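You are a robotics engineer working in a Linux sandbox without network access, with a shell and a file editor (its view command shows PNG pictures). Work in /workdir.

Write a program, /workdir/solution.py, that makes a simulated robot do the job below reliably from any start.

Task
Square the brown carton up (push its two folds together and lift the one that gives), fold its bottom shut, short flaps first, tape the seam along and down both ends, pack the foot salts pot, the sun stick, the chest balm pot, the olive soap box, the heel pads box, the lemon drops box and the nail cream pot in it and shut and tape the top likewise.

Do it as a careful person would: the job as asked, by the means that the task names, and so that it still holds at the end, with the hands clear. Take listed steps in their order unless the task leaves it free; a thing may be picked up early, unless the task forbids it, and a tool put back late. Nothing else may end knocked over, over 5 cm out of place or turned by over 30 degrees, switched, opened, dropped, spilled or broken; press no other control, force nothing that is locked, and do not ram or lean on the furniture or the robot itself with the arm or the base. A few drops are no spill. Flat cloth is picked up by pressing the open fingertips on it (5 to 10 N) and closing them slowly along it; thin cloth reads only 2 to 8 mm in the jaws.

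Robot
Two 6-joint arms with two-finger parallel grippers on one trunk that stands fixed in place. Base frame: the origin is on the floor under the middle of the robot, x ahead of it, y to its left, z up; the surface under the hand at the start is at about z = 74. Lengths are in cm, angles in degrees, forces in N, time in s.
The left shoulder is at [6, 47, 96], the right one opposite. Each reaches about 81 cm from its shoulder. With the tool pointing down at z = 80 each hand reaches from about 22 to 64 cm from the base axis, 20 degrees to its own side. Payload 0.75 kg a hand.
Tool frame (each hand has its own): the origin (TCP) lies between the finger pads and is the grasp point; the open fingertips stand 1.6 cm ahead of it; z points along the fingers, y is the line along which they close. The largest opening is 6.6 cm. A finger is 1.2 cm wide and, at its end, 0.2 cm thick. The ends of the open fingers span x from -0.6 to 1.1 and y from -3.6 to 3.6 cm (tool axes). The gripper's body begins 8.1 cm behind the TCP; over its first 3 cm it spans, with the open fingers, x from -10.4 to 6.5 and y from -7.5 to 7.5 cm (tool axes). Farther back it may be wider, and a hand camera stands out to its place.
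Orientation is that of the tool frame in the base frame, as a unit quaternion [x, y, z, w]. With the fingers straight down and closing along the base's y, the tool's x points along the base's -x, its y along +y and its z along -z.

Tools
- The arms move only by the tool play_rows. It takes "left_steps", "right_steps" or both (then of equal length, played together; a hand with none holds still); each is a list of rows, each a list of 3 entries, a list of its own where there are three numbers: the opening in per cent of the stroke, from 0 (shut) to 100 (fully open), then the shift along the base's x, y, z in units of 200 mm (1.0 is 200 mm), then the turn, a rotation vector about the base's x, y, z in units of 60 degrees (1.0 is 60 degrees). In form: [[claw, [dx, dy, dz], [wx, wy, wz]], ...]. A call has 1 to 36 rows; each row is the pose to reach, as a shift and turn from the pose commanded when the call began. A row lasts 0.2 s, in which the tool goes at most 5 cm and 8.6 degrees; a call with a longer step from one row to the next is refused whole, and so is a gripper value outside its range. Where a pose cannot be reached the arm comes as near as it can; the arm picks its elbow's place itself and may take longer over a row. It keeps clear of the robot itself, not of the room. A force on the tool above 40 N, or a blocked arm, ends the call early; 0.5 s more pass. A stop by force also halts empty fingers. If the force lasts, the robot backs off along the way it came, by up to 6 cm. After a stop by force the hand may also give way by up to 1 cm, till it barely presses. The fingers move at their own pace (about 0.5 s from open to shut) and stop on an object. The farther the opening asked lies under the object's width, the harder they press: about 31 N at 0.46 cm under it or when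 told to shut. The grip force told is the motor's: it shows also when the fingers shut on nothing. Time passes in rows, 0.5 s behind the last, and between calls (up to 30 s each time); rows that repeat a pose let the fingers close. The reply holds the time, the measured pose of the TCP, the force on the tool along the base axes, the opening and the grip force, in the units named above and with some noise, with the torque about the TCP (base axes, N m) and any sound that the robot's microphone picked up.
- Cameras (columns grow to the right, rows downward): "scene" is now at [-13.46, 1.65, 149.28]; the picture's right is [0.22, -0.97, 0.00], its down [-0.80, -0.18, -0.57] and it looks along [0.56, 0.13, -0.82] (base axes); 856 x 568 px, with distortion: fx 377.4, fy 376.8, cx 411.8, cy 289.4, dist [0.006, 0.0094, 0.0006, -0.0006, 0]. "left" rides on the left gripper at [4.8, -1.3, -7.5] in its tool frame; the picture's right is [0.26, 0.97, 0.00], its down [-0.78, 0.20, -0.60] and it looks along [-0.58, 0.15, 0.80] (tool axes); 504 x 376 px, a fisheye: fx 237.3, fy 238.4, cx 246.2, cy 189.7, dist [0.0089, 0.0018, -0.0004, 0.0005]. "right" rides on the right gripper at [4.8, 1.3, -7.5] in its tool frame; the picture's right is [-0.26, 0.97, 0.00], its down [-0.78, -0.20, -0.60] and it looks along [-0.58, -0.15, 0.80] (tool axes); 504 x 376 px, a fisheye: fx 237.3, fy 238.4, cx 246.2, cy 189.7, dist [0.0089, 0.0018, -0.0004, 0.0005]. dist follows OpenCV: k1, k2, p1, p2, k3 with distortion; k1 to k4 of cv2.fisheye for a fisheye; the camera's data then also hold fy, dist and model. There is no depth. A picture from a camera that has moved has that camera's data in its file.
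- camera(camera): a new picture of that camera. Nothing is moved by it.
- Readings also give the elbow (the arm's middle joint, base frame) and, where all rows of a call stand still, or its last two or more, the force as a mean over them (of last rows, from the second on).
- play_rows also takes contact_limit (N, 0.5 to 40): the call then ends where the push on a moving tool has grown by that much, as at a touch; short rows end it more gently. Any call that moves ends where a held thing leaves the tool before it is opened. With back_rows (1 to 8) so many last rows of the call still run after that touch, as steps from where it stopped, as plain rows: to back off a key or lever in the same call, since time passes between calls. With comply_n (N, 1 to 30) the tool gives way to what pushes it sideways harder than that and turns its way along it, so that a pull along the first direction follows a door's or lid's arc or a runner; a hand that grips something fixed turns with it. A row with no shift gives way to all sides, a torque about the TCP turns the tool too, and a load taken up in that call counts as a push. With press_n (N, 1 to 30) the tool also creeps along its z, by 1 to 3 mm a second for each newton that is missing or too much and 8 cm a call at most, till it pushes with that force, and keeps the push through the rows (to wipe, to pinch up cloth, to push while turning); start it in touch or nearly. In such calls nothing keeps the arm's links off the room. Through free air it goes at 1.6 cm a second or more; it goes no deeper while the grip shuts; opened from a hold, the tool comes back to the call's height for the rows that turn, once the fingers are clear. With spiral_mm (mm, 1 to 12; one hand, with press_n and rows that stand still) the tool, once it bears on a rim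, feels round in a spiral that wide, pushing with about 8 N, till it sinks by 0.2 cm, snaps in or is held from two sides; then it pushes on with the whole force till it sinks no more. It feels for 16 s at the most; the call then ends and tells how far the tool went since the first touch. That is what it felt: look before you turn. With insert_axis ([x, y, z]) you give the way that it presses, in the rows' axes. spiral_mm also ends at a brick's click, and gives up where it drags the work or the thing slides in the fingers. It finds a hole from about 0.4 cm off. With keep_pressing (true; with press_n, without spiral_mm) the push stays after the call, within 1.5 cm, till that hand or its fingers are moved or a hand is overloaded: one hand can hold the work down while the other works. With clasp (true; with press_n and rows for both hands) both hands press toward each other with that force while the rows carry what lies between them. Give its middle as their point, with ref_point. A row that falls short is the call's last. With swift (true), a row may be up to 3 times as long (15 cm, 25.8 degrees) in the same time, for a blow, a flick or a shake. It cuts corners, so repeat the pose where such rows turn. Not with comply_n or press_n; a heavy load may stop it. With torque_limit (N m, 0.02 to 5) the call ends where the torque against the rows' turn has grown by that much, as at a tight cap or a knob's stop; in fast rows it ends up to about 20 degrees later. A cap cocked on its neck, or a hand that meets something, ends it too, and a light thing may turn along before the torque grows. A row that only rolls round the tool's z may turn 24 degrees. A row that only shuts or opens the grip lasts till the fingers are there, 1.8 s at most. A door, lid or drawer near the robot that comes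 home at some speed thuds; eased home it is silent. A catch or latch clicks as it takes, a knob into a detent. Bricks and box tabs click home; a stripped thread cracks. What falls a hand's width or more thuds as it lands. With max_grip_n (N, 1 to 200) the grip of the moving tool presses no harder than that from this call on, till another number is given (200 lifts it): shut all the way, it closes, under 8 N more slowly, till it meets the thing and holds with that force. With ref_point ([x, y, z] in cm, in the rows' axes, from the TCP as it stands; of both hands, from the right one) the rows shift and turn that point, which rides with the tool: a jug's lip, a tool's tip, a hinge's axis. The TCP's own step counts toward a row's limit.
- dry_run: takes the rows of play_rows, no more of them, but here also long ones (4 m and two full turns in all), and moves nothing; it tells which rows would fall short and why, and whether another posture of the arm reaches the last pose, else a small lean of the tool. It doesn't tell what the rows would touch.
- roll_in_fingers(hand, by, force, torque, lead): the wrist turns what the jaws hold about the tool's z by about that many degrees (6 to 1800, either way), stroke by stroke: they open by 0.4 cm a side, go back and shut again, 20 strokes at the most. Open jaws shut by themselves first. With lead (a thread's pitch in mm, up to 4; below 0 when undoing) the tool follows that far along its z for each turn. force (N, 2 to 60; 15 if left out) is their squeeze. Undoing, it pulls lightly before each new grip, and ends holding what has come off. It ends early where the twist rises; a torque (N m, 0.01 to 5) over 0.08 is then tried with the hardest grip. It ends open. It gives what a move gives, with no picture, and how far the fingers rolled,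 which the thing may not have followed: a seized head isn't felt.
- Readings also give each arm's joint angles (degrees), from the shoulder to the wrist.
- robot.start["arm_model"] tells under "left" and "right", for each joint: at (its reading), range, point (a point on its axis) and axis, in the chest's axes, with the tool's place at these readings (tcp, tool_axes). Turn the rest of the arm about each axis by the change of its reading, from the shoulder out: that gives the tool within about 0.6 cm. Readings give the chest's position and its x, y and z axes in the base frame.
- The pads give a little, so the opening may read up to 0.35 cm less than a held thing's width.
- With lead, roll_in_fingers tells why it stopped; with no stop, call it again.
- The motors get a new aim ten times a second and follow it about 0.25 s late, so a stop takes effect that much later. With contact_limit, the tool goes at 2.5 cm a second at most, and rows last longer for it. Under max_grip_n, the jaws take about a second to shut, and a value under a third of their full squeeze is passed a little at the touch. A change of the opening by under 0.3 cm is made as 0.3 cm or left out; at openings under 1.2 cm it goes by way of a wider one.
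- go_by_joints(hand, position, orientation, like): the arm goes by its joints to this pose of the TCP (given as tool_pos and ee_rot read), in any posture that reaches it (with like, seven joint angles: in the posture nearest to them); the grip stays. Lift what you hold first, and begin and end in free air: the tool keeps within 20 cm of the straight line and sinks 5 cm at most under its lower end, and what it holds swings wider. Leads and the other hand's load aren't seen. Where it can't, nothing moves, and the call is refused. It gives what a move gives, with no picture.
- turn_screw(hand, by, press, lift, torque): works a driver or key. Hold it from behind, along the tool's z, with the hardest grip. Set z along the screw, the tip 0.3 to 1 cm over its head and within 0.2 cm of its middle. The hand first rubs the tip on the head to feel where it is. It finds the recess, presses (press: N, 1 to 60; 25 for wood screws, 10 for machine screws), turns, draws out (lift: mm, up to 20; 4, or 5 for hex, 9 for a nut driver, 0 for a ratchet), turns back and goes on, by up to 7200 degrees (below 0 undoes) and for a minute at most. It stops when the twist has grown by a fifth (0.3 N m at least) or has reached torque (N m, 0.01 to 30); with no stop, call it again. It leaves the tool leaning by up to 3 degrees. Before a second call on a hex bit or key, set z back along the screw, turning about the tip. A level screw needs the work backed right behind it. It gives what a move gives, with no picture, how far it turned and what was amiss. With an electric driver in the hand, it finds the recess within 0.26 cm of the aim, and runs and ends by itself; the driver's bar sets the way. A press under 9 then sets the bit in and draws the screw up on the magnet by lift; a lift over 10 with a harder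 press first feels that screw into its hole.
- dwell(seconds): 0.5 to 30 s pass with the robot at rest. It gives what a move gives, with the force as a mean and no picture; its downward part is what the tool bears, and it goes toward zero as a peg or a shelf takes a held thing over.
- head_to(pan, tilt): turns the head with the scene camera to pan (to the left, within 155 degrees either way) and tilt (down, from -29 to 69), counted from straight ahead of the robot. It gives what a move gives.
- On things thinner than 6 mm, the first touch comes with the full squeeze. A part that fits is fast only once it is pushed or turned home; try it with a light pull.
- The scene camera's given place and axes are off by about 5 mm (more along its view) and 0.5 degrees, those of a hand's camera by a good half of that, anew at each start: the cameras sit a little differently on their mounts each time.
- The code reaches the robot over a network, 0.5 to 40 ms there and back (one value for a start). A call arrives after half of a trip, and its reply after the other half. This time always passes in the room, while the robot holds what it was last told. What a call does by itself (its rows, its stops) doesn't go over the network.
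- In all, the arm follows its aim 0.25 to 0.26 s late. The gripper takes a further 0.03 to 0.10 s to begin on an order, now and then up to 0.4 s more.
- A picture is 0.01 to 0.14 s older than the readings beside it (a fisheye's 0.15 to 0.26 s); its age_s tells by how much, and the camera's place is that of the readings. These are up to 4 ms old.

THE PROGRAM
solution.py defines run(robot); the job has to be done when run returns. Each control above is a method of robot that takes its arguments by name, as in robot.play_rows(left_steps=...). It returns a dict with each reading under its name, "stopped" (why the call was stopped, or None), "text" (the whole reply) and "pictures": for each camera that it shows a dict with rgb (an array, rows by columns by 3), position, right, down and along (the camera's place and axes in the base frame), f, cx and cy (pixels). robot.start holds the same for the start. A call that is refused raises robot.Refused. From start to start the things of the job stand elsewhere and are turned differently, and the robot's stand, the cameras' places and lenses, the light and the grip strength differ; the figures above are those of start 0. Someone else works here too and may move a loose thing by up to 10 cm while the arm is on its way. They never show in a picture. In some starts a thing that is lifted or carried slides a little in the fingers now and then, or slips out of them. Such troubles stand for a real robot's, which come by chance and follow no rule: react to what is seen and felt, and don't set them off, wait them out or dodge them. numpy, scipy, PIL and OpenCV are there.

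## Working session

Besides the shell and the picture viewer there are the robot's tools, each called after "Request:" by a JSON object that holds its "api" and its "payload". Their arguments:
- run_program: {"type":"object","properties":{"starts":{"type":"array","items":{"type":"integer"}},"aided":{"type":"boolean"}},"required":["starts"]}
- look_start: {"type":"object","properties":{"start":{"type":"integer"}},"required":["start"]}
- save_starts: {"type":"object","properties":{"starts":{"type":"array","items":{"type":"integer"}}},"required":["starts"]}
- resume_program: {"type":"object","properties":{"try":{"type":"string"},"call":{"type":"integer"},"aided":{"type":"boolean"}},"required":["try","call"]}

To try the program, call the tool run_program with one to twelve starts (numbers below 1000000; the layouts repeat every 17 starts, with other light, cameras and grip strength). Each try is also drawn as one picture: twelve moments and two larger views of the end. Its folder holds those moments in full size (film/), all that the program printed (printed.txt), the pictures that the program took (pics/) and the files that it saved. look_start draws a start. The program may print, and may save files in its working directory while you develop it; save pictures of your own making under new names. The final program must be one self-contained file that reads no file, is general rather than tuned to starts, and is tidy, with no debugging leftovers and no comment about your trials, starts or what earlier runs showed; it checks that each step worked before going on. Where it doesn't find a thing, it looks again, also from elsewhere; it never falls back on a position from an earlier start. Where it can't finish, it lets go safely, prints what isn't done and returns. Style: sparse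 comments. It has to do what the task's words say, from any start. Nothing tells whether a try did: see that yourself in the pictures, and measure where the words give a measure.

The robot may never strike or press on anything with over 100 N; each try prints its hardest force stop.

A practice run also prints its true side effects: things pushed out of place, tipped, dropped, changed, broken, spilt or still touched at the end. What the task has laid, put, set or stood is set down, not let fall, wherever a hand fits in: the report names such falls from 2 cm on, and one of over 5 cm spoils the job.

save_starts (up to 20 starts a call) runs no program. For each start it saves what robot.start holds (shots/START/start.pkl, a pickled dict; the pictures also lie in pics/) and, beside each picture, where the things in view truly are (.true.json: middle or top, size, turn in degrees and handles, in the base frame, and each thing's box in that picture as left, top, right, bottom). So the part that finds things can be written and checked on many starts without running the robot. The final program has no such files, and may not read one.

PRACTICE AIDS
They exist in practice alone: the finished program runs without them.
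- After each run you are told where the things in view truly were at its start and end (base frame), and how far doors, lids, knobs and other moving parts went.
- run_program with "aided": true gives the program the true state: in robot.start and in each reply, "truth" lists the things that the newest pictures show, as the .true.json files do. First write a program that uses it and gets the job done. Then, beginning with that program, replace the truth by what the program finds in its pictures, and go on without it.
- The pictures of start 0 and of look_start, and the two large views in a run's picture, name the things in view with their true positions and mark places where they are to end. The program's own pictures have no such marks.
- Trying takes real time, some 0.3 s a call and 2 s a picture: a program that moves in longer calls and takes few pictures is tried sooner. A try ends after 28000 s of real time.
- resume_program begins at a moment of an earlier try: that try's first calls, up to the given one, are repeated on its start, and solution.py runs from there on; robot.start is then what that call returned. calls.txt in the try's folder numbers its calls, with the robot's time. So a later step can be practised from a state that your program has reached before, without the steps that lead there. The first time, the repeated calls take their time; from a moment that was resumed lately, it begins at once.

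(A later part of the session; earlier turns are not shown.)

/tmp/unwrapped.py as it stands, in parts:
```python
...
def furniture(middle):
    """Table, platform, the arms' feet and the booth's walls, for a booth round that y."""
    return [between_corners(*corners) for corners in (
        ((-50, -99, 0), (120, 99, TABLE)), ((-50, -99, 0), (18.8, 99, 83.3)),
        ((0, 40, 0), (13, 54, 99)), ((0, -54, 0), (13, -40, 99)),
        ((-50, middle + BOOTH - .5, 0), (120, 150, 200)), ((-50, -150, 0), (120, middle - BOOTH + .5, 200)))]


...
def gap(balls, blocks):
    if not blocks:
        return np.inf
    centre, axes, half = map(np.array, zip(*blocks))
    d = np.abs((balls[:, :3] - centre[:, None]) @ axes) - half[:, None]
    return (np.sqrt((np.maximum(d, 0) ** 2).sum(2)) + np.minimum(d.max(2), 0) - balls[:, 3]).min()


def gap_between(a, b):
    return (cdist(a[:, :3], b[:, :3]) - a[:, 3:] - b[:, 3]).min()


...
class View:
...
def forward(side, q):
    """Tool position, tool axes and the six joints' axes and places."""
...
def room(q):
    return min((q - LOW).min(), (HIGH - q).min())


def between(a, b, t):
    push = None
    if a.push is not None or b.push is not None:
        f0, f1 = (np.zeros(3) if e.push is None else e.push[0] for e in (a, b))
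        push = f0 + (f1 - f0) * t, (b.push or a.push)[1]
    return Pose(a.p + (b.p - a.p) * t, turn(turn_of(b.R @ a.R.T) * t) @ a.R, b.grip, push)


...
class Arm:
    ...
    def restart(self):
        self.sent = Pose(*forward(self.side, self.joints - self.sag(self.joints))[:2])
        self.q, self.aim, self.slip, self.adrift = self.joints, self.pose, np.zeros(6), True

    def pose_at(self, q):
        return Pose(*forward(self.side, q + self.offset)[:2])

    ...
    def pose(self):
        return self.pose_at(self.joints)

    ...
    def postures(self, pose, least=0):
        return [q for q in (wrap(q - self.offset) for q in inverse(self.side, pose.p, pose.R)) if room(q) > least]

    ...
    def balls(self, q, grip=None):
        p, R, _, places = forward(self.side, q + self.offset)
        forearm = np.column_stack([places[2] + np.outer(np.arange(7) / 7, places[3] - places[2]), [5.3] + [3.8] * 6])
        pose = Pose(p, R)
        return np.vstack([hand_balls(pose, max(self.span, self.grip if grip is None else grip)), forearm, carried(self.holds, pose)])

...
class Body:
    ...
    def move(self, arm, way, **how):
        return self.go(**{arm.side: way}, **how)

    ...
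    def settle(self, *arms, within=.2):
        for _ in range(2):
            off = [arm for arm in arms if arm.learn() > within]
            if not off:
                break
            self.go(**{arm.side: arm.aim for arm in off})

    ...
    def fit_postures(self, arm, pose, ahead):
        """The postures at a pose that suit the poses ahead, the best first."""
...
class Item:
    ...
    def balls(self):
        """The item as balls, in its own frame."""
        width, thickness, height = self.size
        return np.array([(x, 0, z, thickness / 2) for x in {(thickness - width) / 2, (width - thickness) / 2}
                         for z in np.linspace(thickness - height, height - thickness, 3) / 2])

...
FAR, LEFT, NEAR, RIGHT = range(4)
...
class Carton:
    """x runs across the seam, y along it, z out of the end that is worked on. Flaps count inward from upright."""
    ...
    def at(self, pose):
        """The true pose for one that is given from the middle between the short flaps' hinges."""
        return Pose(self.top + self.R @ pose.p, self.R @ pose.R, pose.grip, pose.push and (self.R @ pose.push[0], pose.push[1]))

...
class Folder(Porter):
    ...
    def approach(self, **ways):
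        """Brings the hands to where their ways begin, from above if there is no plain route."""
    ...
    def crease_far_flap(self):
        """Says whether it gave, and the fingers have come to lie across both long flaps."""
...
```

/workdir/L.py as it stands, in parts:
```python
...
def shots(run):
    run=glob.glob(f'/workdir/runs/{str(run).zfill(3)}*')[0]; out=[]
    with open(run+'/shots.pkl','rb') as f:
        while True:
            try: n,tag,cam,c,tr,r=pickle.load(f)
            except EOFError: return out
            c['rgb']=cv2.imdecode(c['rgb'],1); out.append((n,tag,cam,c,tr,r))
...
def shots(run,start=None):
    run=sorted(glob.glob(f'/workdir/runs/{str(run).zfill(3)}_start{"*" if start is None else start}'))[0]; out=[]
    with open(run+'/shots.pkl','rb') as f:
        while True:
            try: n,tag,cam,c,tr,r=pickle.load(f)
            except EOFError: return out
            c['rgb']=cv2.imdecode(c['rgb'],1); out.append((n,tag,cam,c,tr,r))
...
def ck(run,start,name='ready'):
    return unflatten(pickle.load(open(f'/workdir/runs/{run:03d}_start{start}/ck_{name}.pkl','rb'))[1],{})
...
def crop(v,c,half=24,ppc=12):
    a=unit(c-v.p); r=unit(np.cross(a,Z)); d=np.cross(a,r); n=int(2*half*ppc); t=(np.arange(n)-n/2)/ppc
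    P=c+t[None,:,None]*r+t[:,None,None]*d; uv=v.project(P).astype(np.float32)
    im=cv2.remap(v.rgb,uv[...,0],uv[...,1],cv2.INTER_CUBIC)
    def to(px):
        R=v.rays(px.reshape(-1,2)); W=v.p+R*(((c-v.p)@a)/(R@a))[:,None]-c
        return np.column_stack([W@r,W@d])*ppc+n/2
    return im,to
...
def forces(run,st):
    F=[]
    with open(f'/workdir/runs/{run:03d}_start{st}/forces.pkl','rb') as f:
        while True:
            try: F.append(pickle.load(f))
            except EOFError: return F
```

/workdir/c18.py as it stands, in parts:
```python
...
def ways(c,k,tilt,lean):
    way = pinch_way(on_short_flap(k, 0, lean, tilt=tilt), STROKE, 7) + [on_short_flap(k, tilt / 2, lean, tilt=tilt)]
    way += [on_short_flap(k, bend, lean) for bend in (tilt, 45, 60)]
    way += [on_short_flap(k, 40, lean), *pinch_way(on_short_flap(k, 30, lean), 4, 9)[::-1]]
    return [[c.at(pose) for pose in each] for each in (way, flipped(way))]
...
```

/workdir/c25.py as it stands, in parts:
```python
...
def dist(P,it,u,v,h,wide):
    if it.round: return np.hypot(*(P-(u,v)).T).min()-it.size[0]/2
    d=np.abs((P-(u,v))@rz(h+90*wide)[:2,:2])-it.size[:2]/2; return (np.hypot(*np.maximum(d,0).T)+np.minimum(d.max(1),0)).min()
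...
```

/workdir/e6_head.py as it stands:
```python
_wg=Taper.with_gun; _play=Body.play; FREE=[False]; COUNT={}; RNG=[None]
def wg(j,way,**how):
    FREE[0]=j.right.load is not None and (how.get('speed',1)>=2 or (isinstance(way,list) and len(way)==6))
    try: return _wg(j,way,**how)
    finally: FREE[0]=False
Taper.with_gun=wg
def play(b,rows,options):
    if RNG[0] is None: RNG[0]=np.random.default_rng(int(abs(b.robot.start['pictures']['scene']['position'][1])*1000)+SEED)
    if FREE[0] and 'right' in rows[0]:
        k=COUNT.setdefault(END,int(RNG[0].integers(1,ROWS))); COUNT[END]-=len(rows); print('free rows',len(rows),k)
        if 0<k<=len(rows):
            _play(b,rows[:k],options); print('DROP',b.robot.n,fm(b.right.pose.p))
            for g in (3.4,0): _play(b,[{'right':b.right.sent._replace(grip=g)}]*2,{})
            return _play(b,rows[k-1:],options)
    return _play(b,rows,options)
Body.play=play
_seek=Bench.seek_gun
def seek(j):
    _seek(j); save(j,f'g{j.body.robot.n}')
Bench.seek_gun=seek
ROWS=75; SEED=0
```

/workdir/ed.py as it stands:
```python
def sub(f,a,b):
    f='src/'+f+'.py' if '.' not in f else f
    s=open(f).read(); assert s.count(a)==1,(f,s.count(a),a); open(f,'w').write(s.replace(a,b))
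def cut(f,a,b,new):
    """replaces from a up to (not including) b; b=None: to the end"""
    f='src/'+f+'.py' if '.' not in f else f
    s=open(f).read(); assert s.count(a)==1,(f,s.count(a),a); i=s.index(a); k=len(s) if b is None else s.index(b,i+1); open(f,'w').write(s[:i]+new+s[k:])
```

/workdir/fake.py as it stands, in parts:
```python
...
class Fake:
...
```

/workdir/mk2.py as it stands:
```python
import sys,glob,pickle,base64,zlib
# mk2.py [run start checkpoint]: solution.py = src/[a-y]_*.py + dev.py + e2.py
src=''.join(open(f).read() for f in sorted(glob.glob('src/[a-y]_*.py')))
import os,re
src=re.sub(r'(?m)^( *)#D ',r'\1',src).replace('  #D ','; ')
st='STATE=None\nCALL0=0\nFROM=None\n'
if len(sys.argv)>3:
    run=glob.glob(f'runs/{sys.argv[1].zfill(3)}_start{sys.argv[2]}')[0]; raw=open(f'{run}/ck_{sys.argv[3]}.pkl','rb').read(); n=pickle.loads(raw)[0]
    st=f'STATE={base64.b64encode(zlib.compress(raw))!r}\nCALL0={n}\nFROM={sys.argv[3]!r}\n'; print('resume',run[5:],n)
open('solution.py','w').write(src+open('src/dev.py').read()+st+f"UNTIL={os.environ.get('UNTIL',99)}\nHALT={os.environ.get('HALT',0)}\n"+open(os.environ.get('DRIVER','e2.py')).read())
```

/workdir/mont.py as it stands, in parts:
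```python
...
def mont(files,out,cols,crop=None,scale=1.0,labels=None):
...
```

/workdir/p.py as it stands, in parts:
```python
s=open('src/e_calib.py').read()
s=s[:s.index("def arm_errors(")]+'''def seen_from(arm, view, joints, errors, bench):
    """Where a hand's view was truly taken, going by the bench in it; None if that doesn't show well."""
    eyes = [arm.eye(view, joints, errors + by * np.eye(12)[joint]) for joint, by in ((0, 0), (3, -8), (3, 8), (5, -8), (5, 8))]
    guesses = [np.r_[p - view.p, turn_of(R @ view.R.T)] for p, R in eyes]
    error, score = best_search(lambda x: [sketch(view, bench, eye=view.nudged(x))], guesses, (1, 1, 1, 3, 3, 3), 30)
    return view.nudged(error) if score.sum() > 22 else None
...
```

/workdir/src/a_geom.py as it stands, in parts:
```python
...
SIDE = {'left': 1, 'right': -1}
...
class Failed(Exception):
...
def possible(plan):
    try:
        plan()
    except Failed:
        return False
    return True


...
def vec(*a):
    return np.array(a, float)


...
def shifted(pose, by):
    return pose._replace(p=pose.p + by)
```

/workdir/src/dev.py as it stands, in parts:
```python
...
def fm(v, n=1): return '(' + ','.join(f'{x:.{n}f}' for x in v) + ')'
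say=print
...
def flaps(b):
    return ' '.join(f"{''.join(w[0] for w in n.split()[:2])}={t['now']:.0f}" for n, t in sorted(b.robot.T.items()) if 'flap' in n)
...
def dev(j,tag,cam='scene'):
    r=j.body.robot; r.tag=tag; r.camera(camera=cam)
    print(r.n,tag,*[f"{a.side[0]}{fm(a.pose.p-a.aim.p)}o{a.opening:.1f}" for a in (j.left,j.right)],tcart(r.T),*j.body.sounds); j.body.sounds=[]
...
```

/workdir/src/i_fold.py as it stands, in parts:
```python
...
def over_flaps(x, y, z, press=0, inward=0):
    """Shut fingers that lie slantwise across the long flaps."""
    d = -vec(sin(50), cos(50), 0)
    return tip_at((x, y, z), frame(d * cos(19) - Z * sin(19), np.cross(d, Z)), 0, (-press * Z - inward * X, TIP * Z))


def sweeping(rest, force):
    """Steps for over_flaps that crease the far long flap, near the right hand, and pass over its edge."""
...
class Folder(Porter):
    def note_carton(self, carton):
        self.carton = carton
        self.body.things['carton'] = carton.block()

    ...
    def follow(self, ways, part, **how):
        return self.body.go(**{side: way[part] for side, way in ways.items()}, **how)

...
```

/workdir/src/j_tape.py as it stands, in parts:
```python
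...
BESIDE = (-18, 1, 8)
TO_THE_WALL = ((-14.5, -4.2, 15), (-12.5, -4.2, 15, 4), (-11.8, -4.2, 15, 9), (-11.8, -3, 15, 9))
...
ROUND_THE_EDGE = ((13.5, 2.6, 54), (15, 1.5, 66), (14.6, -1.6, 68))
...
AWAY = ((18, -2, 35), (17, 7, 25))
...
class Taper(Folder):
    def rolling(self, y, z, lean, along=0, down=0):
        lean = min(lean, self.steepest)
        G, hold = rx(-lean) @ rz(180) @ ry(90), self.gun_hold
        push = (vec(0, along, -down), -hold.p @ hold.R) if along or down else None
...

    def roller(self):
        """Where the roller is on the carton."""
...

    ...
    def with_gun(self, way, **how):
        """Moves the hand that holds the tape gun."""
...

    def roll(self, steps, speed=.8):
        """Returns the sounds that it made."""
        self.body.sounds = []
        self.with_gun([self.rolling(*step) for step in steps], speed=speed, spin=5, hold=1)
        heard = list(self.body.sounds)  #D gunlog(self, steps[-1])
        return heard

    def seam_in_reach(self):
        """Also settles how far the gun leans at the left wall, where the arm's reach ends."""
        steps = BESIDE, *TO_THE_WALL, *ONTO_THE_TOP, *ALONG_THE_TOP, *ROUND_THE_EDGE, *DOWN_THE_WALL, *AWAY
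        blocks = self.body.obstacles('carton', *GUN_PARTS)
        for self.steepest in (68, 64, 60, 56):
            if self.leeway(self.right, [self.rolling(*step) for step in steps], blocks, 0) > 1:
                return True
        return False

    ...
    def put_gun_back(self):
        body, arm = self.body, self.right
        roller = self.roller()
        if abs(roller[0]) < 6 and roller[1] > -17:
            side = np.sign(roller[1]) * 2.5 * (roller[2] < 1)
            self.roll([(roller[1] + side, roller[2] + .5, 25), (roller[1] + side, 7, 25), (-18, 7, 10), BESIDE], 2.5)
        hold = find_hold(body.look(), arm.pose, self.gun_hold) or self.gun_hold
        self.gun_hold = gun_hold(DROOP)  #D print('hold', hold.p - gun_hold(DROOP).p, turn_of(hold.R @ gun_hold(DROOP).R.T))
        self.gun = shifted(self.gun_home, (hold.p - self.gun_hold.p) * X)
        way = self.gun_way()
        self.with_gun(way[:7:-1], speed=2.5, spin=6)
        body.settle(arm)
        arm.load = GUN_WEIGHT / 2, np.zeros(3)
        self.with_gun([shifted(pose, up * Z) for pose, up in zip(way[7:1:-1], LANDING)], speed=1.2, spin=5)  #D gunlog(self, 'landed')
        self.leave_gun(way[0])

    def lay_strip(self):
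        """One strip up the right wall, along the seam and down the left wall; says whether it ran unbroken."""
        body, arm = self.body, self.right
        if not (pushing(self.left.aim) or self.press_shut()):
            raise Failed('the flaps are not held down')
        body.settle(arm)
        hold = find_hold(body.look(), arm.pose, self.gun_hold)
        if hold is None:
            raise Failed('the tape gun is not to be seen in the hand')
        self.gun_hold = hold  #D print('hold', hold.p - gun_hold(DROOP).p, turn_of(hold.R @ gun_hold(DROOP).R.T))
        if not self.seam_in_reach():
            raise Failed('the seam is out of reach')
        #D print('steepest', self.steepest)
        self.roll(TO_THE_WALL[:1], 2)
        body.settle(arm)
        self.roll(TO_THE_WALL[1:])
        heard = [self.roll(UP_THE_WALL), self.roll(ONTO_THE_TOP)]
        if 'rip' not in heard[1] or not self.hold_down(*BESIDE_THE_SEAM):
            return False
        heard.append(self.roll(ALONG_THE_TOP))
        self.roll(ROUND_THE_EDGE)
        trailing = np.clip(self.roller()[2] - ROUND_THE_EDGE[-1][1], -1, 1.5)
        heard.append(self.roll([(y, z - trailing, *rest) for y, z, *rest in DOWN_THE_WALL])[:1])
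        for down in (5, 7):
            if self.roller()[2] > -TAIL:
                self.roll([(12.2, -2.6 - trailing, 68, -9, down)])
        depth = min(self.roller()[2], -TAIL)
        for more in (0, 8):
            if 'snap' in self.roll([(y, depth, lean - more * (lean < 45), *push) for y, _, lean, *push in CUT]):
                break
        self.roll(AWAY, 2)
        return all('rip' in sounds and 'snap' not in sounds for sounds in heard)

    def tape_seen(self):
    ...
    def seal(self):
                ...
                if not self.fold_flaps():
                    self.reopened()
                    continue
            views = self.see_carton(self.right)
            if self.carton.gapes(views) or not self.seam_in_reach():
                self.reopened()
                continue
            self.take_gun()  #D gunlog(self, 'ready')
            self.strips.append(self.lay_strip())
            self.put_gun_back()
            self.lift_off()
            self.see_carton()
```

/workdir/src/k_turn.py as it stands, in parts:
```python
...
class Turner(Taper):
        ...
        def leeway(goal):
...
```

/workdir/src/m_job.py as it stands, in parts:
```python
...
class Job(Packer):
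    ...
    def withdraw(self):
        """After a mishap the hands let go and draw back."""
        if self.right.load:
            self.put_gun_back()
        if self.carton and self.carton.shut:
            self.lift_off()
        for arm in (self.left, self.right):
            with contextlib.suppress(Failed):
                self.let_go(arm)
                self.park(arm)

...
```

```bash
cd /workdir && grep "STOP" runs/150_start7/log.txt | cut -c100-300; grep -B4 -A2 "finds no way" runs/150_start7/log.txt | grep -vE "^  " | cut -c1-110; python - <<'E'
from L import *
S=shots(150,7); A=[s for s in S if s[0] in (1189,1191)]
ims=[Image.fromarray(crop(View(s[3]),vec(28,2,88),27,8)[0]) for s in A]
f=sorted(glob.glob('runs/150_start7/film/*.png'))[-1]; ims.append(Image.open(f).convert('RGB').resize((640,432)))
mont(ims,'v/a.png',3)
E
```

```text
gs are from after the stop); the commanded pose is now the me
gs are from after the stop) (hand on the robot's body); the c
886 roll l(0.9,0.5,0.3)o4.0 r(-1.2,2.2,-0.3)o4.2 a=90 bt=62 fb=90 ft=-4 lt=99 rb=90 rt=99 C[48.0, -6.9, 80.1] 
888 left out l(-0.0,0.0,0.2)o6.6 r(-1.2,2.1,-0.3)o4.2 a=90 bt=62 fb=90 ft=-4 lt=88 rb=90 rt=99 C[48.0, -6.9, 8
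894 seen (42.7,-12.5,44.2,0.0,-5.1,84.7,64.2,96.6) 74 | a=90 bt=62 fb=90 ft=-4 lt=88 rb=90 rt=99 C[48.1, -6.9,
909 seen (43.0,-14.4,39.5,0.0,-4.6,55.4,3.1,40.5) 101 | a=90 bt=4 fb=90 ft=-4 lt=57 rb=90 rt=58 C[48.9, -9.2, 
Once more: the left arm finds no way to [ 52.   0. 106.].
919 arc l(0.5,-0.0,1.6)o6.6 r(-0.6,1.2,0.7)o6.5 a=90 bt=9 ft=-4 lt=102 rb=90 rt=104 C[48.9, -9.2, 80.1] y-50.0
921 roll l(0.7,0.5,0.3)o4.0 r(-1.1,1.8,-0.3)o4.1 a=90 bt=62 ft=-4 lt=100 rb=90 rt=99 C[48.8, -9.5, 80.1] y-51.
923 left out l(0.1,0.4,-0.2)o6.6 r(-1.1,1.8,-0.3)o4.1 a=90 bt=62 ft=-4 lt=88 rb=90 rt=99 C[48.8, -9.5, 80.1] y
929 seen (42.9,-14.6,38.8,0.0,-4.9,84.8,62.1,97.9) 83 | a=90 bt=62 ft=-4 lt=88 rb=90 rt=99 C[48.8, -9.6, 80.1]
944 seen (42.9,-16.5,34.8,0.0,-4.8,61.7,4.9,60.5) 96 | a=90 bt=5 ft=-4 lb=90 lt=60 rb=90 rt=60 C[49.1, -11.8, 
Once more: the left arm finds no way to [ 53.  -3. 106.].
954 arc l(0.4,-0.4,1.5)o6.6 r(-0.4,1.2,0.8)o6.6 a=90 bt=9 ft=-4 lb=90 lt=102 rb=90 rt=104 C[49.1, -11.8, 80.1]
956 roll l(1.0,0.2,0.3)o4.1 r(-0.9,1.5,-0.2)o4.0 a=90 bt=61 ft=-4 lb=90 lt=99 rt=99 C[49.0, -12.2, 80.1] y-56.
958 left out l(-0.0,-0.3,-0.0)o6.6 r(-0.9,1.5,-0.2)o4.0 a=90 bt=61 ft=-4 lb=90 lt=88 rt=99 C[49.0, -12.2, 80.1
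964 seen (42.7,-16.7,34.0,0.0,-5.1,84.7,61.9,97.1) 77 | a=90 bt=61 ft=-4 lb=90 lt=88 rt=99 C[49.0, -12.2, 80.1
979 seen (42.7,-18.4,29.1,0.0,-4.8,62.3,5.1,62.2) 100 | a=90 bt=5 ft=-4 lb=90 lt=60 rb=90 rt=61 C[49.3, -14.3,
Once more: the left arm finds no way to [ 54.  -6. 106.].
clasped -0.013587575839650867
988 clasp l(0.3,-0.1,0.9)o6.6 r(0.4,-0.1,0.1)o6.6 a=90 bt=5 lb=90 lt=60 rb=90 rt=61 C[49.6, -14.4, 80.1] y-60.
```

View /workdir/v/a.png

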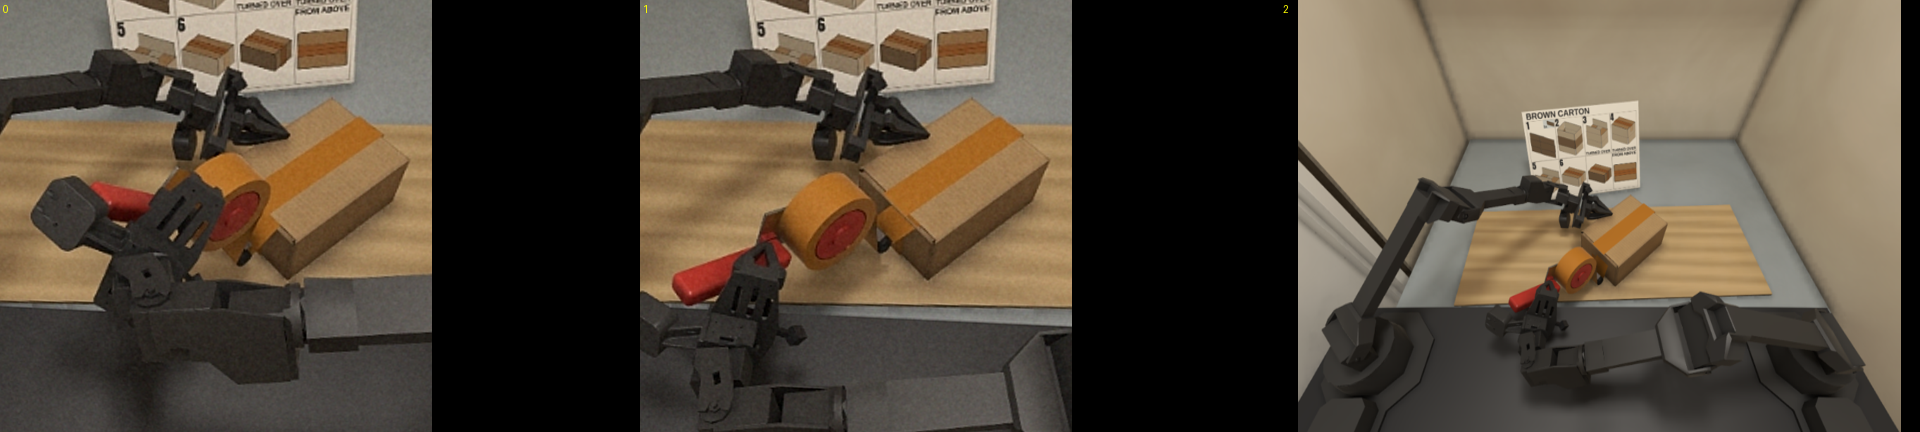

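```bash
cd /workdir && ls runs/150_start7/ck_c11* && python - <<'E'
from L import *
j=ck(150,7,'c1104'); a=j.right; b=j.body
for n,st,row in forces(150,7):
    if n>=1188:
        _,ql,*_=row[0]; h,q,e,F,T,push=row[1]; B=a.balls(q,2.2); P=a.pose_at(q); G=[gap(x[None],b.furniture[2:3]) for x in B]
        say(n,bool(st),'q',fm(q),'e',fm(e),'F',fm(F),'T',fm(T,2),'p',fm(P.p),'z',fm(P.R[:,2],2),f'gap{min(G):.1f}@{np.argmin(G)} left{gap_between(B,j.left.balls(ql,0)):.1f}')
for run,s in ((150,5),(117,26),(117,28),(117,29)):
    R=[(row[1][1][0],n,row[1]) for n,st,row in forces(run,s) if row and n>650]; _,n,r=max(R,key=lambda x:x[0]); say(run,s,n,fm(r[1]),fm(r[2]),fm(r[3]),fm(forward('right',r[1])[0]))
E
```

```text
runs/150_start7/ck_c1104.pkl
1188 False q (89.8,35.9,65.4,-55.1,77.2,42.9) e (-25.8,-30.9,35.1,8.4,-31.9,-4.3) F (-0.9,-13.4,-5.6) T (0.33,0.34,0.14) p (22.2,7.4,100.2) z (0.84,0.12,-0.52) gap15.3@28 left13.9
1190 False q (94.3,62.7,35.7,-68.0,91.1,22.8) e (-4.6,-27.7,28.8,11.7,-13.9,18.5) F (-1.3,5.5,-1.8) T (0.12,0.35,-0.22) p (19.8,12.1,94.0) z (0.96,0.01,-0.29) gap6.4@11 left14.8
1192 True q (93.8,62.6,41.5,-67.4,89.5,26.2) e (0.6,-1.3,-5.7,-2.0,1.4,-4.1) F (1.7,-14.7,-2.8) T (0.33,0.14,0.17) p (20.3,11.3,90.9) z (0.95,0.00,-0.30) gap3.4@11 left15.9
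1193 False q (94.1,62.6,41.3,-67.3,89.5,26.5) e (-0.6,-2.8,-0.4,-0.1,-0.2,-3.1) F (0.4,3.2,-3.3) T (0.24,0.23,0.00) p (20.0,11.4,91.0) z (0.95,0.01,-0.30) gap3.5@11 left16.1
1194 True q (93.4,60.8,48.8,-64.9,86.2,33.5) e (0.1,-1.0,-7.9,-2.5,3.1,-10.1) F (1.3,-17.3,1.0) T (0.28,0.62,0.26) p (20.4,10.3,88.1) z (0.94,0.01,-0.35) gap1.2@11 left16.7
1195 False q (93.4,60.8,48.7,-64.9,86.2,33.5) e (-0.3,-2.7,-0.5,0.1,-0.1,-2.8) F (1.5,-17.5,1.5) T (0.26,0.67,0.29) p (20.4,10.4,88.2) z (0.94,0.01,-0.35) gap1.2@11 left16.7
150 5 893 (96.2,52.2,56.9,-75.8,85.3,39.9) (-5.3,-22.7,18.1,10.8,-13.5,11.9) (-0.3,-5.0,-1.8) (19.2,10.4,94.7)
117 26 811 (96.2,48.5,66.1,-77.5,78.5,39.6) (-5.2,-22.0,16.3,9.7,-13.5,11.9) (0.7,-2.6,-1.5) (19.0,10.3,93.4)
117 28 872 (94.9,51.6,58.7,-76.1,83.1,41.6) (-5.0,-22.7,18.3,9.9,-13.2,13.4) (-0.8,1.2,-0.9) (20.4,10.4,94.3)
117 29 830 (95.4,52.6,56.4,-74.8,85.2,37.7) (-5.1,-22.6,18.7,10.1,-13.3,12.9) (0.1,-2.9,-1.3) (19.9,10.3,94.2)
```

```bash
cd /workdir && python - <<'E'
from L import *
out=[]
for d in sorted(glob.glob('runs/1[01235]*_start*/forces.pkl')):
    run,s=map(int,re.findall(r'\d+',d))
    R=[(row[1][1][2],n,bool(st),np.linalg.norm(row[1][3])) for n,st,row in forces(run,s) if row and row[1][1][0]>86 and row[1][1][3]<-45 and row[1][1][1]>40]
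    if R: out.append(f'{run}/{s}:{min(R)[0]:.0f},F{max(r[3] for r in R):.0f}'+'!'*sum(r[2] for r in R))
say(*out)
E
grep -n "def put_in_place" -B1 -A28 src/i_fold.py; sed -n 72,100p src/k_turn.py; grep -n "def fold_flaps" -A42 src/i_fold.py
```

```text
100/0:63,F18 101/0:66,F1 102/1:58,F15 102/2:45,F16 102/3:51,F14 102/4:62,F13 102/5:62,F8 102/6:67,F11 103/3:38,F10 104/11:62,F13 104/5:60,F11 104/7:47,F9 104/8:52,F11 106/11:62,F7 107/10:44,F9 107/12:53,F8 107/13:62,F6 107/14:39,F21 107/15:53,F11 107/7:56,F9 108/14:62,F8 109/0:63,F10 109/13:62,F5 109/16:46,F13 109/7:56,F9 109/8:61,F10 112/16:50,F6 113/11:63,F8 113/18:46,F9 113/19:51,F14 113/20:46,F12 113/21:52,F11 113/9:54,F9 115/25:39,F10 116/25:61,F2 117/26:55,F10 117/28:39,F9 117/29:43,F10 117/30:52,F10 126/10:44,F6 150/11:58,F7 150/2:58,F8 150/3:53,F5 150/5:57,F8 150/7:36,F18!!
        if self.carton.stance == 'bottom up':
            self.clasp_and_move([Carton('upright', x, y, yaw) for yaw in (0, -10, -20, -30) for x, y in ((39, -7), (39, -2), (36, -4))])
        self.see_carton()

    def is_workable(self):
        return possible(self.latching_ways) and self.seam_in_reach() and self.steepest > 60

    def put_in_place(self, roughly=False):
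        """Turns and shifts the carton to where both hands can work on it: by a long flap while it is open and empty."""
        for _ in range(3):
            carton = self.carton
            goal = Carton(carton.stance, *WORK[carton.stance], carton.skew, carton.flaps)
            off = max(math.dist(carton.place, goal.place) / 1.5, abs(carton.yaw - goal.yaw) / 2.5)
            by_a_flap = abs(carton.flaps[NEAR]) < 35 and carton.flaps[[LEFT, RIGHT]].min() < DOWN_ALREADY and \
                not any(carton.encloses(item.centre) for item in self.items)
            if off < (3 if roughly and by_a_flap else .6) or (off < (1 if by_a_flap else 4) and self.is_workable()):
                return
            if by_a_flap:
                holds = [on_flap(NEAR, carton.flaps[NEAR], lean, radius=3.3) for lean in (0, -25, 25)]
                self.carry(self.right, NEAR, [(hold, 0) for hold in holds + flipped(holds)], goal)
            else:
                self.clasp_and_move([goal])
            self.see_carton()
352:    def fold_flaps(self):
353-        """Folds the short flaps and the near long one; the right hand keeps them till the left brings the far one."""
354-        body, carton, ways = self.body, self.carton, self.latching_ways()
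355-        self.approach(**ways)
356-        if not (self.follow(ways, slice(1, 11), speed=1, hold=1) and self.borne(self.left, self.right)):
357-            self.follow(ways, slice(9, None, -1), speed=1.2)
358-            return False
359-        #D self.dev('arc')
360-        self.follow(ways, slice(11, 17), speed=1, spin=6, hold=1)  #D self.dev('roll')
361-        body.move(self.left, ways['left'][17:], speed=1.2)  #D self.dev('left out')
362-        self.note_carton(carton.with_flaps((carton.flaps[FAR], 88, 66, 95)))
363-        self.see_carton(self.left)
364-        latched = self.carton.flaps[NEAR] > 35 and self.crease_far_flap()  #D self.dev('across')
365-        body.move(self.right, ways['right'][17:], speed=1.2)  #D self.dev('right out')
366-        return latched and self.press_shut()
367-
368-    def lift_off(self):
369-        """Draws the left hand away, if it lies on the long flaps."""
370-        x, y, z = (self.left.tip - self.carton.top) @ self.carton.R
371-        if math.hypot(x, y, z) < 9:
372-            self.hold_down((x, y, z + .5), (x + 1.5, y, max(z, 1) + 3), (14, 4, 12))
373-
374-    def reopened(self):
375-        """Lets go of flaps that are not fast, and sees how they have sprung back."""
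376-        self.lift_off()
377-        self.note_carton(self.carton.with_flaps(np.minimum(self.carton.flaps, (45, 88, 45, 88))))
378-        self.see_carton()
379-
380-    def make_ready_to_fold(self):
381-        """Gets the long flaps out of the short ones' way, and braces the open tube by creasing those."""
382-        self.put_in_place(roughly=True)
383-        if self.carton.flaps[[LEFT, RIGHT]].min() > DOWN_ALREADY and self.carton.flaps[[FAR, NEAR]].max() > 12:
384-            return
385-        self.set_long_flaps(4, -1.7 if self.carton.flaps[[LEFT, RIGHT]].min() < 12 else -15, 14)
386-        for flap in (LEFT, RIGHT) * 3 * (self.carton.stance == 'bottom up'):
387-            if self.carton.flaps[flap] < 12 and not self.twist(flap, 22):
388-                self.set_long_flaps(7, 3, 14)
389-        if self.carton.stance == 'bottom up' and self.carton.flaps[[LEFT, RIGHT]].min() < 12:
390-            raise Failed('the short flaps do not bend')
391-        self.put_in_place()
```

```bash
cd /workdir && python - <<'E'
from ed import *
cut('j_tape','    def roll(self','        heard = list(self.body.sounds)','''    def roll(self, steps, speed=.8):
        """Returns the sounds that it made. After a stop it goes on slowly, and without a push."""
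        self.body.sounds, way = [], [self.rolling(*step) for step in steps]
        try:
            self.with_gun(way, speed=speed, spin=5, hold=1)
        except Failed:
            if not self.right.load:
                raise
            nearest = np.argmin([math.dist(pose.p, self.right.pose.p) for pose in way])
            self.with_gun([pose._replace(push=None) for pose in way[nearest:]], speed=.6, spin=3, hold=1)
''')
sub('j_tape','''            if self.leeway(self.right, [self.rolling(*step) for step in steps], blocks, 0) > 1:
''','''            stretched = self.steepest > 60 and any(q[2] < 42 for q in self.right.postures(self.rolling(*ROUND_THE_EDGE[-1])))
            if not stretched and self.leeway(self.right, [self.rolling(*step) for step in steps], blocks, 0) > 1:
''')
sub('j_tape','''            self.roll([(roller[1] + side, roller[2] + .5, 25), (roller[1] + side, 7, 25), (-18, 7, 10), BESIDE], 2.5)
''','''            if side:
                self.roll([(roller[1] + side, roller[2] + .5, 25)])
            self.roll([(roller[1] + side, 7, 25), (-18, 7, 10), BESIDE], 2.5)
''')
sub('j_tape','''down the left wall; says whether it ran unbroken."""''','''down the left wall; notes whether it ran unbroken."""''')
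sub('j_tape','''        body.settle(arm)
        self.roll(TO_THE_WALL[1:])
''','''        if math.dist(arm.pose.p, arm.aim.p) > 2.5:
            raise Failed('the tape gun met something')
        body.settle(arm)
        self.strips.append(False)
        self.roll(TO_THE_WALL[1:])
''')
sub('j_tape','''BESIDE_THE_SEAM):
            return False
''','''BESIDE_THE_SEAM):
            return
''')
sub('j_tape','''        self.roll(AWAY, 2)
        return all('rip' in sounds and 'snap' not in sounds for sounds in heard)
''','''        self.strips[-1] = all('rip' in sounds and 'snap' not in sounds for sounds in heard)
        self.roll(AWAY, 2)
''')
sub('j_tape','self.strips.append(self.lay_strip())','self.lay_strip()')
sub('m_job','''        if self.right.load:
            self.put_gun_back()
''','''        if self.right.load and not possible(self.put_gun_back) and self.right.load:
            self.put_gun_back()
''')
E
grep -n "strips" src/*.py; grep -n "def crease_far_flap" -A36 src/i_fold.py; grep -n "^WORK" src/*.py
cat > c91.py <<'E'
from L import *
from fake import Fake
j=ck(150,7,'c909'); b=j.body
row=[r for n,st,r in forces(150,7) if n<894 and r][-1]
for (h,q,*_),g in zip(row,(6.59,4.2)): a=b.arms[h]; a.joints=q; a.grip=a.opening=g; a.restart(); say(h,q)
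b.robot=Fake({h:b.arms[h].joints for h in SIDE})
j.note_carton(Carton('upright',42.7,-12.5,44.2,0,vec(-5.1,84.7,64.2,96.6)))
def travel(s,arm,pose,ahead=()):
    say('travel',pose.p,[fm(q,0) for q in arm.postures(pose,-30)],[round(arm.follow(q,ahead)[1]) for q in arm.postures(pose,-30)],len(s.fit_postures(arm,pose,ahead))); raise Failed('x')
Body.travel=travel
possible(j.crease_far_flap)
E
python c91.py
```

```text
src/g_bench.py:16:        self.gun_hold, self.steepest, self.strips = gun_hold(DROOP), 68, []
src/j_tape.py:317:        self.strips.append(False)
src/j_tape.py:333:        self.strips[-1] = all('rip' in sounds and 'snap' not in sounds for sounds in heard)
src/j_tape.py:348:                taped = self.tape_seen()  #D print(self.strips, taped * 1)
src/j_tape.py:349:                if taped.all() and (any(self.strips) or len(self.strips) > 1):
src/k_turn.py:69:            self.strips = []
337:    def crease_far_flap(self):
338-        """Says whether it gave, and the fingers have come to lie across both long flaps."""
339-        for force in (9, 13):
340-            sweep = sweeping(self.carton.flaps[FAR], force)
341-            self.approach(left=[self.carton.at(over_flaps(*step)) for step in sweep])
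342-            self.hold_down(*sweep[1:-4])  #D self.dev('creased')
343-            if (self.left.pose.p - self.left.aim.p) @ self.carton.R[:, 0] < 2.5:
344-                self.hold_down(*sweep[-4:])  #D self.dev('swept')
345-                views, folded = [self.look(), self.look(self.left)], self.carton.with_flaps((47, 88, 61, 95))
346-                self.note_carton(folded.fitted(views, (.6, .6, 2, 1, 4, 0, 4, 0), reach=6)[0])  #D print('refit', fm(self.carton.numbers), tcart(self.body.robot.T))
347-                return self.hold_down(*ACROSS)
348-            self.hold_down(*sweep[1::-1])
349-            self.see_carton(self.left)
350-        return False
351-
352-    def fold_flaps(self):
353-        """Folds the short flaps and the near long one; the right hand keeps them till the left brings the far one."""
354-        body, carton, ways = self.body, self.carton, self.latching_ways()
355-        self.approach(**ways)
356-        if not (self.follow(ways, slice(1, 11), speed=1, hold=1) and self.borne(self.left, self.right)):
357-            self.follow(ways, slice(9, None, -1), speed=1.2)
358-            return False
359-        #D self.dev('arc')
360-        self.follow(ways, slice(11, 17), speed=1, spin=6, hold=1)  #D self.dev('roll')
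361-        body.move(self.left, ways['left'][17:], speed=1.2)  #D self.dev('left out')
362-        self.note_carton(carton.with_flaps((carton.flaps[FAR], 88, 66, 95)))
363-        self.see_carton(self.left)
364-        latched = self.carton.flaps[NEAR] > 35 and self.crease_far_flap()  #D self.dev('across')
365-        body.move(self.right, ways['right'][17:], speed=1.2)  #D self.dev('right out')
366-        return latched and self.press_shut()
367-
368-    def lift_off(self):
369-        """Draws the left hand away, if it lies on the long flaps."""
370-        x, y, z = (self.left.tip - self.carton.top) @ self.carton.R
371-        if math.hypot(x, y, z) < 9:
372-            self.hold_down((x, y, z + .5), (x + 1.5, y, max(z, 1) + 3), (14, 4, 12))
373-
src/i_fold.py:7:WORK = {'bottom up': vec(34.8, -12.8, 45), 'upright': vec(41.3, -12, 43)}
left [ 39.    0.5  85.8   6.   88.6 -40.2]
right [ 16.3  49.7  66.5  53.   98.  -40.9]
travel [51.64  0.34 97.35] ['(30,48,58,76,63,83)', '(30,48,58,-104,-61,-97)'] [-1, -1] 0
travel [ 51.64   0.34 106.35] ['(30,44,47,69,67,98)', '(30,44,47,-111,-66,-82)'] [-1, -1] 0
```

```bash
cd /workdir && grep -n "^def over_flaps" -A26 src/i_fold.py; grep -n "def hold_down" -A5 src/i_fold.py; cat >> c91.py <<'E'
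for place in ((41.3,-12,43),(42.7,-12.5,44.2),(43.5,-14,41)):
    c=Carton('upright',*place); say(place)
    for st in sweeping(-5,9): say('  ',fm(st),*[fm(q,0) for q in j.left.postures(c.at(over_flaps(*st)),-30)[:1]]) if place[0]==42.7 else None
    say(min(max([room(q) for q in j.left.postures(c.at(over_flaps(*st)),-30)],default=-99) for st in sweeping(-5,9)))
E
python c91.py | tail -n +5
```

```text
88:def over_flaps(x, y, z, press=0, inward=0):
89-    """Shut fingers that lie slantwise across the long flaps."""
90-    d = -vec(sin(50), cos(50), 0)
91-    return tip_at((x, y, z), frame(d * cos(19) - Z * sin(19), np.cross(d, Z)), 0, (-press * Z - inward * X, TIP * Z))
92-
93-
94-def sweeping(rest, force):
95-    """Steps for over_flaps that crease the far long flap, near the right hand, and pass over its edge."""
96-    def touch(bend, off=.2, push=0):
97-        s, c = sin(bend), cos(bend)
98-        return WIDE - 5.8 * s + off * c, -4, .9 + 5.8 * c + off * s, push * s, push * c
99-
100-    arc = [touch(rest, 3), touch(rest), *(touch(bend, push=force) for bend in np.linspace(rest + 6, 84, 7))]
101-    return [(arc[0][0] + 3, 2, 12), *arc, arc[-1], (2.3, -4, 3.5), (2.5, -4, 6.5), (-.5, 0, 6.6), (-2.3, 4, 6.4)]
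102-
103-
104-class Folder(Porter):
105-    def note_carton(self, carton):
106-        self.carton = carton
107-        self.body.things['carton'] = carton.block()
108-
109-    def watch(self, *arms):
110-        """Draws these hands back to where they overlook the carton; returns their views and the head's."""
111-        for arm in arms:
112-            self.body.travel(arm, WATCH[arm.side])
113-        return [self.look()] + [self.look(arm) for arm in arms]
114-
316:    def hold_down(self, *steps, speed=1.2):
317-        return self.body.move(self.left, [self.carton.at(over_flaps(*step)) for step in steps], speed=speed)
318-
319-    def press_shut(self):
320-        """Lowers the fingers that lie across the long flaps. Where an edge catches on them, they ease off and slide."""
321-        for slide in (None, -1.2, .8):
(41.3, -12, 43)
4.394388805828868
(42.7, -12.5, 44.2)
   (14.2,2.0,12.0) (30,48,58,76,63,83)
   (11.2,-4.0,6.4,-0.0,0.0) (34,71,23,70,63,97)
   (8.4,-4.0,6.7,-0.0,0.0) (37,67,30,71,59,95)
   (7.8,-4.0,6.7,0.2,9.0) (37,67,31,72,58,94)
   (6.4,-4.0,6.6,2.3,8.7) (39,66,33,72,57,93)
   (5.1,-4.0,6.1,4.3,7.9) (40,66,34,73,55,92)
   (3.9,-4.0,5.3,6.1,6.6) (41,66,35,74,54,91)
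   (3.0,-4.0,4.3,7.5,5.0) (42,67,36,75,53,90)
   (2.3,-4.0,3.1,8.5,3.1) (43,68,36,76,52,88)
   (2.0,-4.0,1.7,9.0,0.9) (43,69,36,77,51,87)
   (2.0,-4.0,1.7,9.0,0.9) (43,69,36,77,51,87)
   (2.3,-4.0,3.5) (43,67,36,76,52,89)
   (2.5,-4.0,6.5) (43,65,36,73,53,93)
   (-0.5,0.0,6.6) (45,52,60,84,48,78)
   (-2.3,4.0,6.4) (48,44,76,93,46,67)
-1.0983026055070866
(43.5, -14, 41)
-99
```

```bash
cd /workdir && python - <<'E'
from ed import *
sub('i_fold','def sweeping(rest, force):','def sweeping(rest, force, along):')
sub('i_fold','crease the far long flap, near the right hand, and pass','crease the far long flap at that place along it, and pass')
sub('i_fold','off * c, -4, .9','off * c, along, .9')
sub('i_fold','(2.3, -4, 3.5), (2.5, -4, 6.5)','(2.3, along, 3.5), (2.5, along, 6.5)')
sub('i_fold','''            sweep = sweeping(self.carton.flaps[FAR], force)
            self.approach(left=[self.carton.at(over_flaps(*step)) for step in sweep])
''','''            for along in range(-4, 1):
                sweep = sweeping(self.carton.flaps[FAR], force, along)
                way = [self.carton.at(over_flaps(*step)) for step in sweep]
                if all(self.left.postures(pose, 3) for pose in way):
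                    break
            self.approach(left=way)
''')
sub('i_fold','''        latched = self.carton.flaps[NEAR] > 35 and self.crease_far_flap()  #D self.dev('across')
        body.move(self.right, ways['right'][17:], speed=1.2)  #D self.dev('right out')
''','''        try:
            latched = self.carton.flaps[NEAR] > 35 and self.crease_far_flap()  #D self.dev('across')
        finally:
            body.move(self.right, ways['right'][17:], speed=1.2)  #D self.dev('right out')
''')
sub('e6_head.py',"for g in (3.4,0): _play(b,[{'right':b.right.sent._replace(grip=g)}]*2,{})","S=b.right.sent; U=shifted(S,-5*S.R[:,2]+4*Z); _play(b,[{'right':P._replace(grip=g)} for P,g in ((S,3.4),(S,3.4),(S,3.4),(between(S,U,.5),3.4),(U,3.4),(U,3.4),(U,3.4),(U,0),(U,0),(between(S,U,.5),0),(S,0))],{})")
E
cat e6_head.py e2.py > e6.py; UNTIL=6 DRIVER=e6.py python mk2.py
```

```text
(no output)
```

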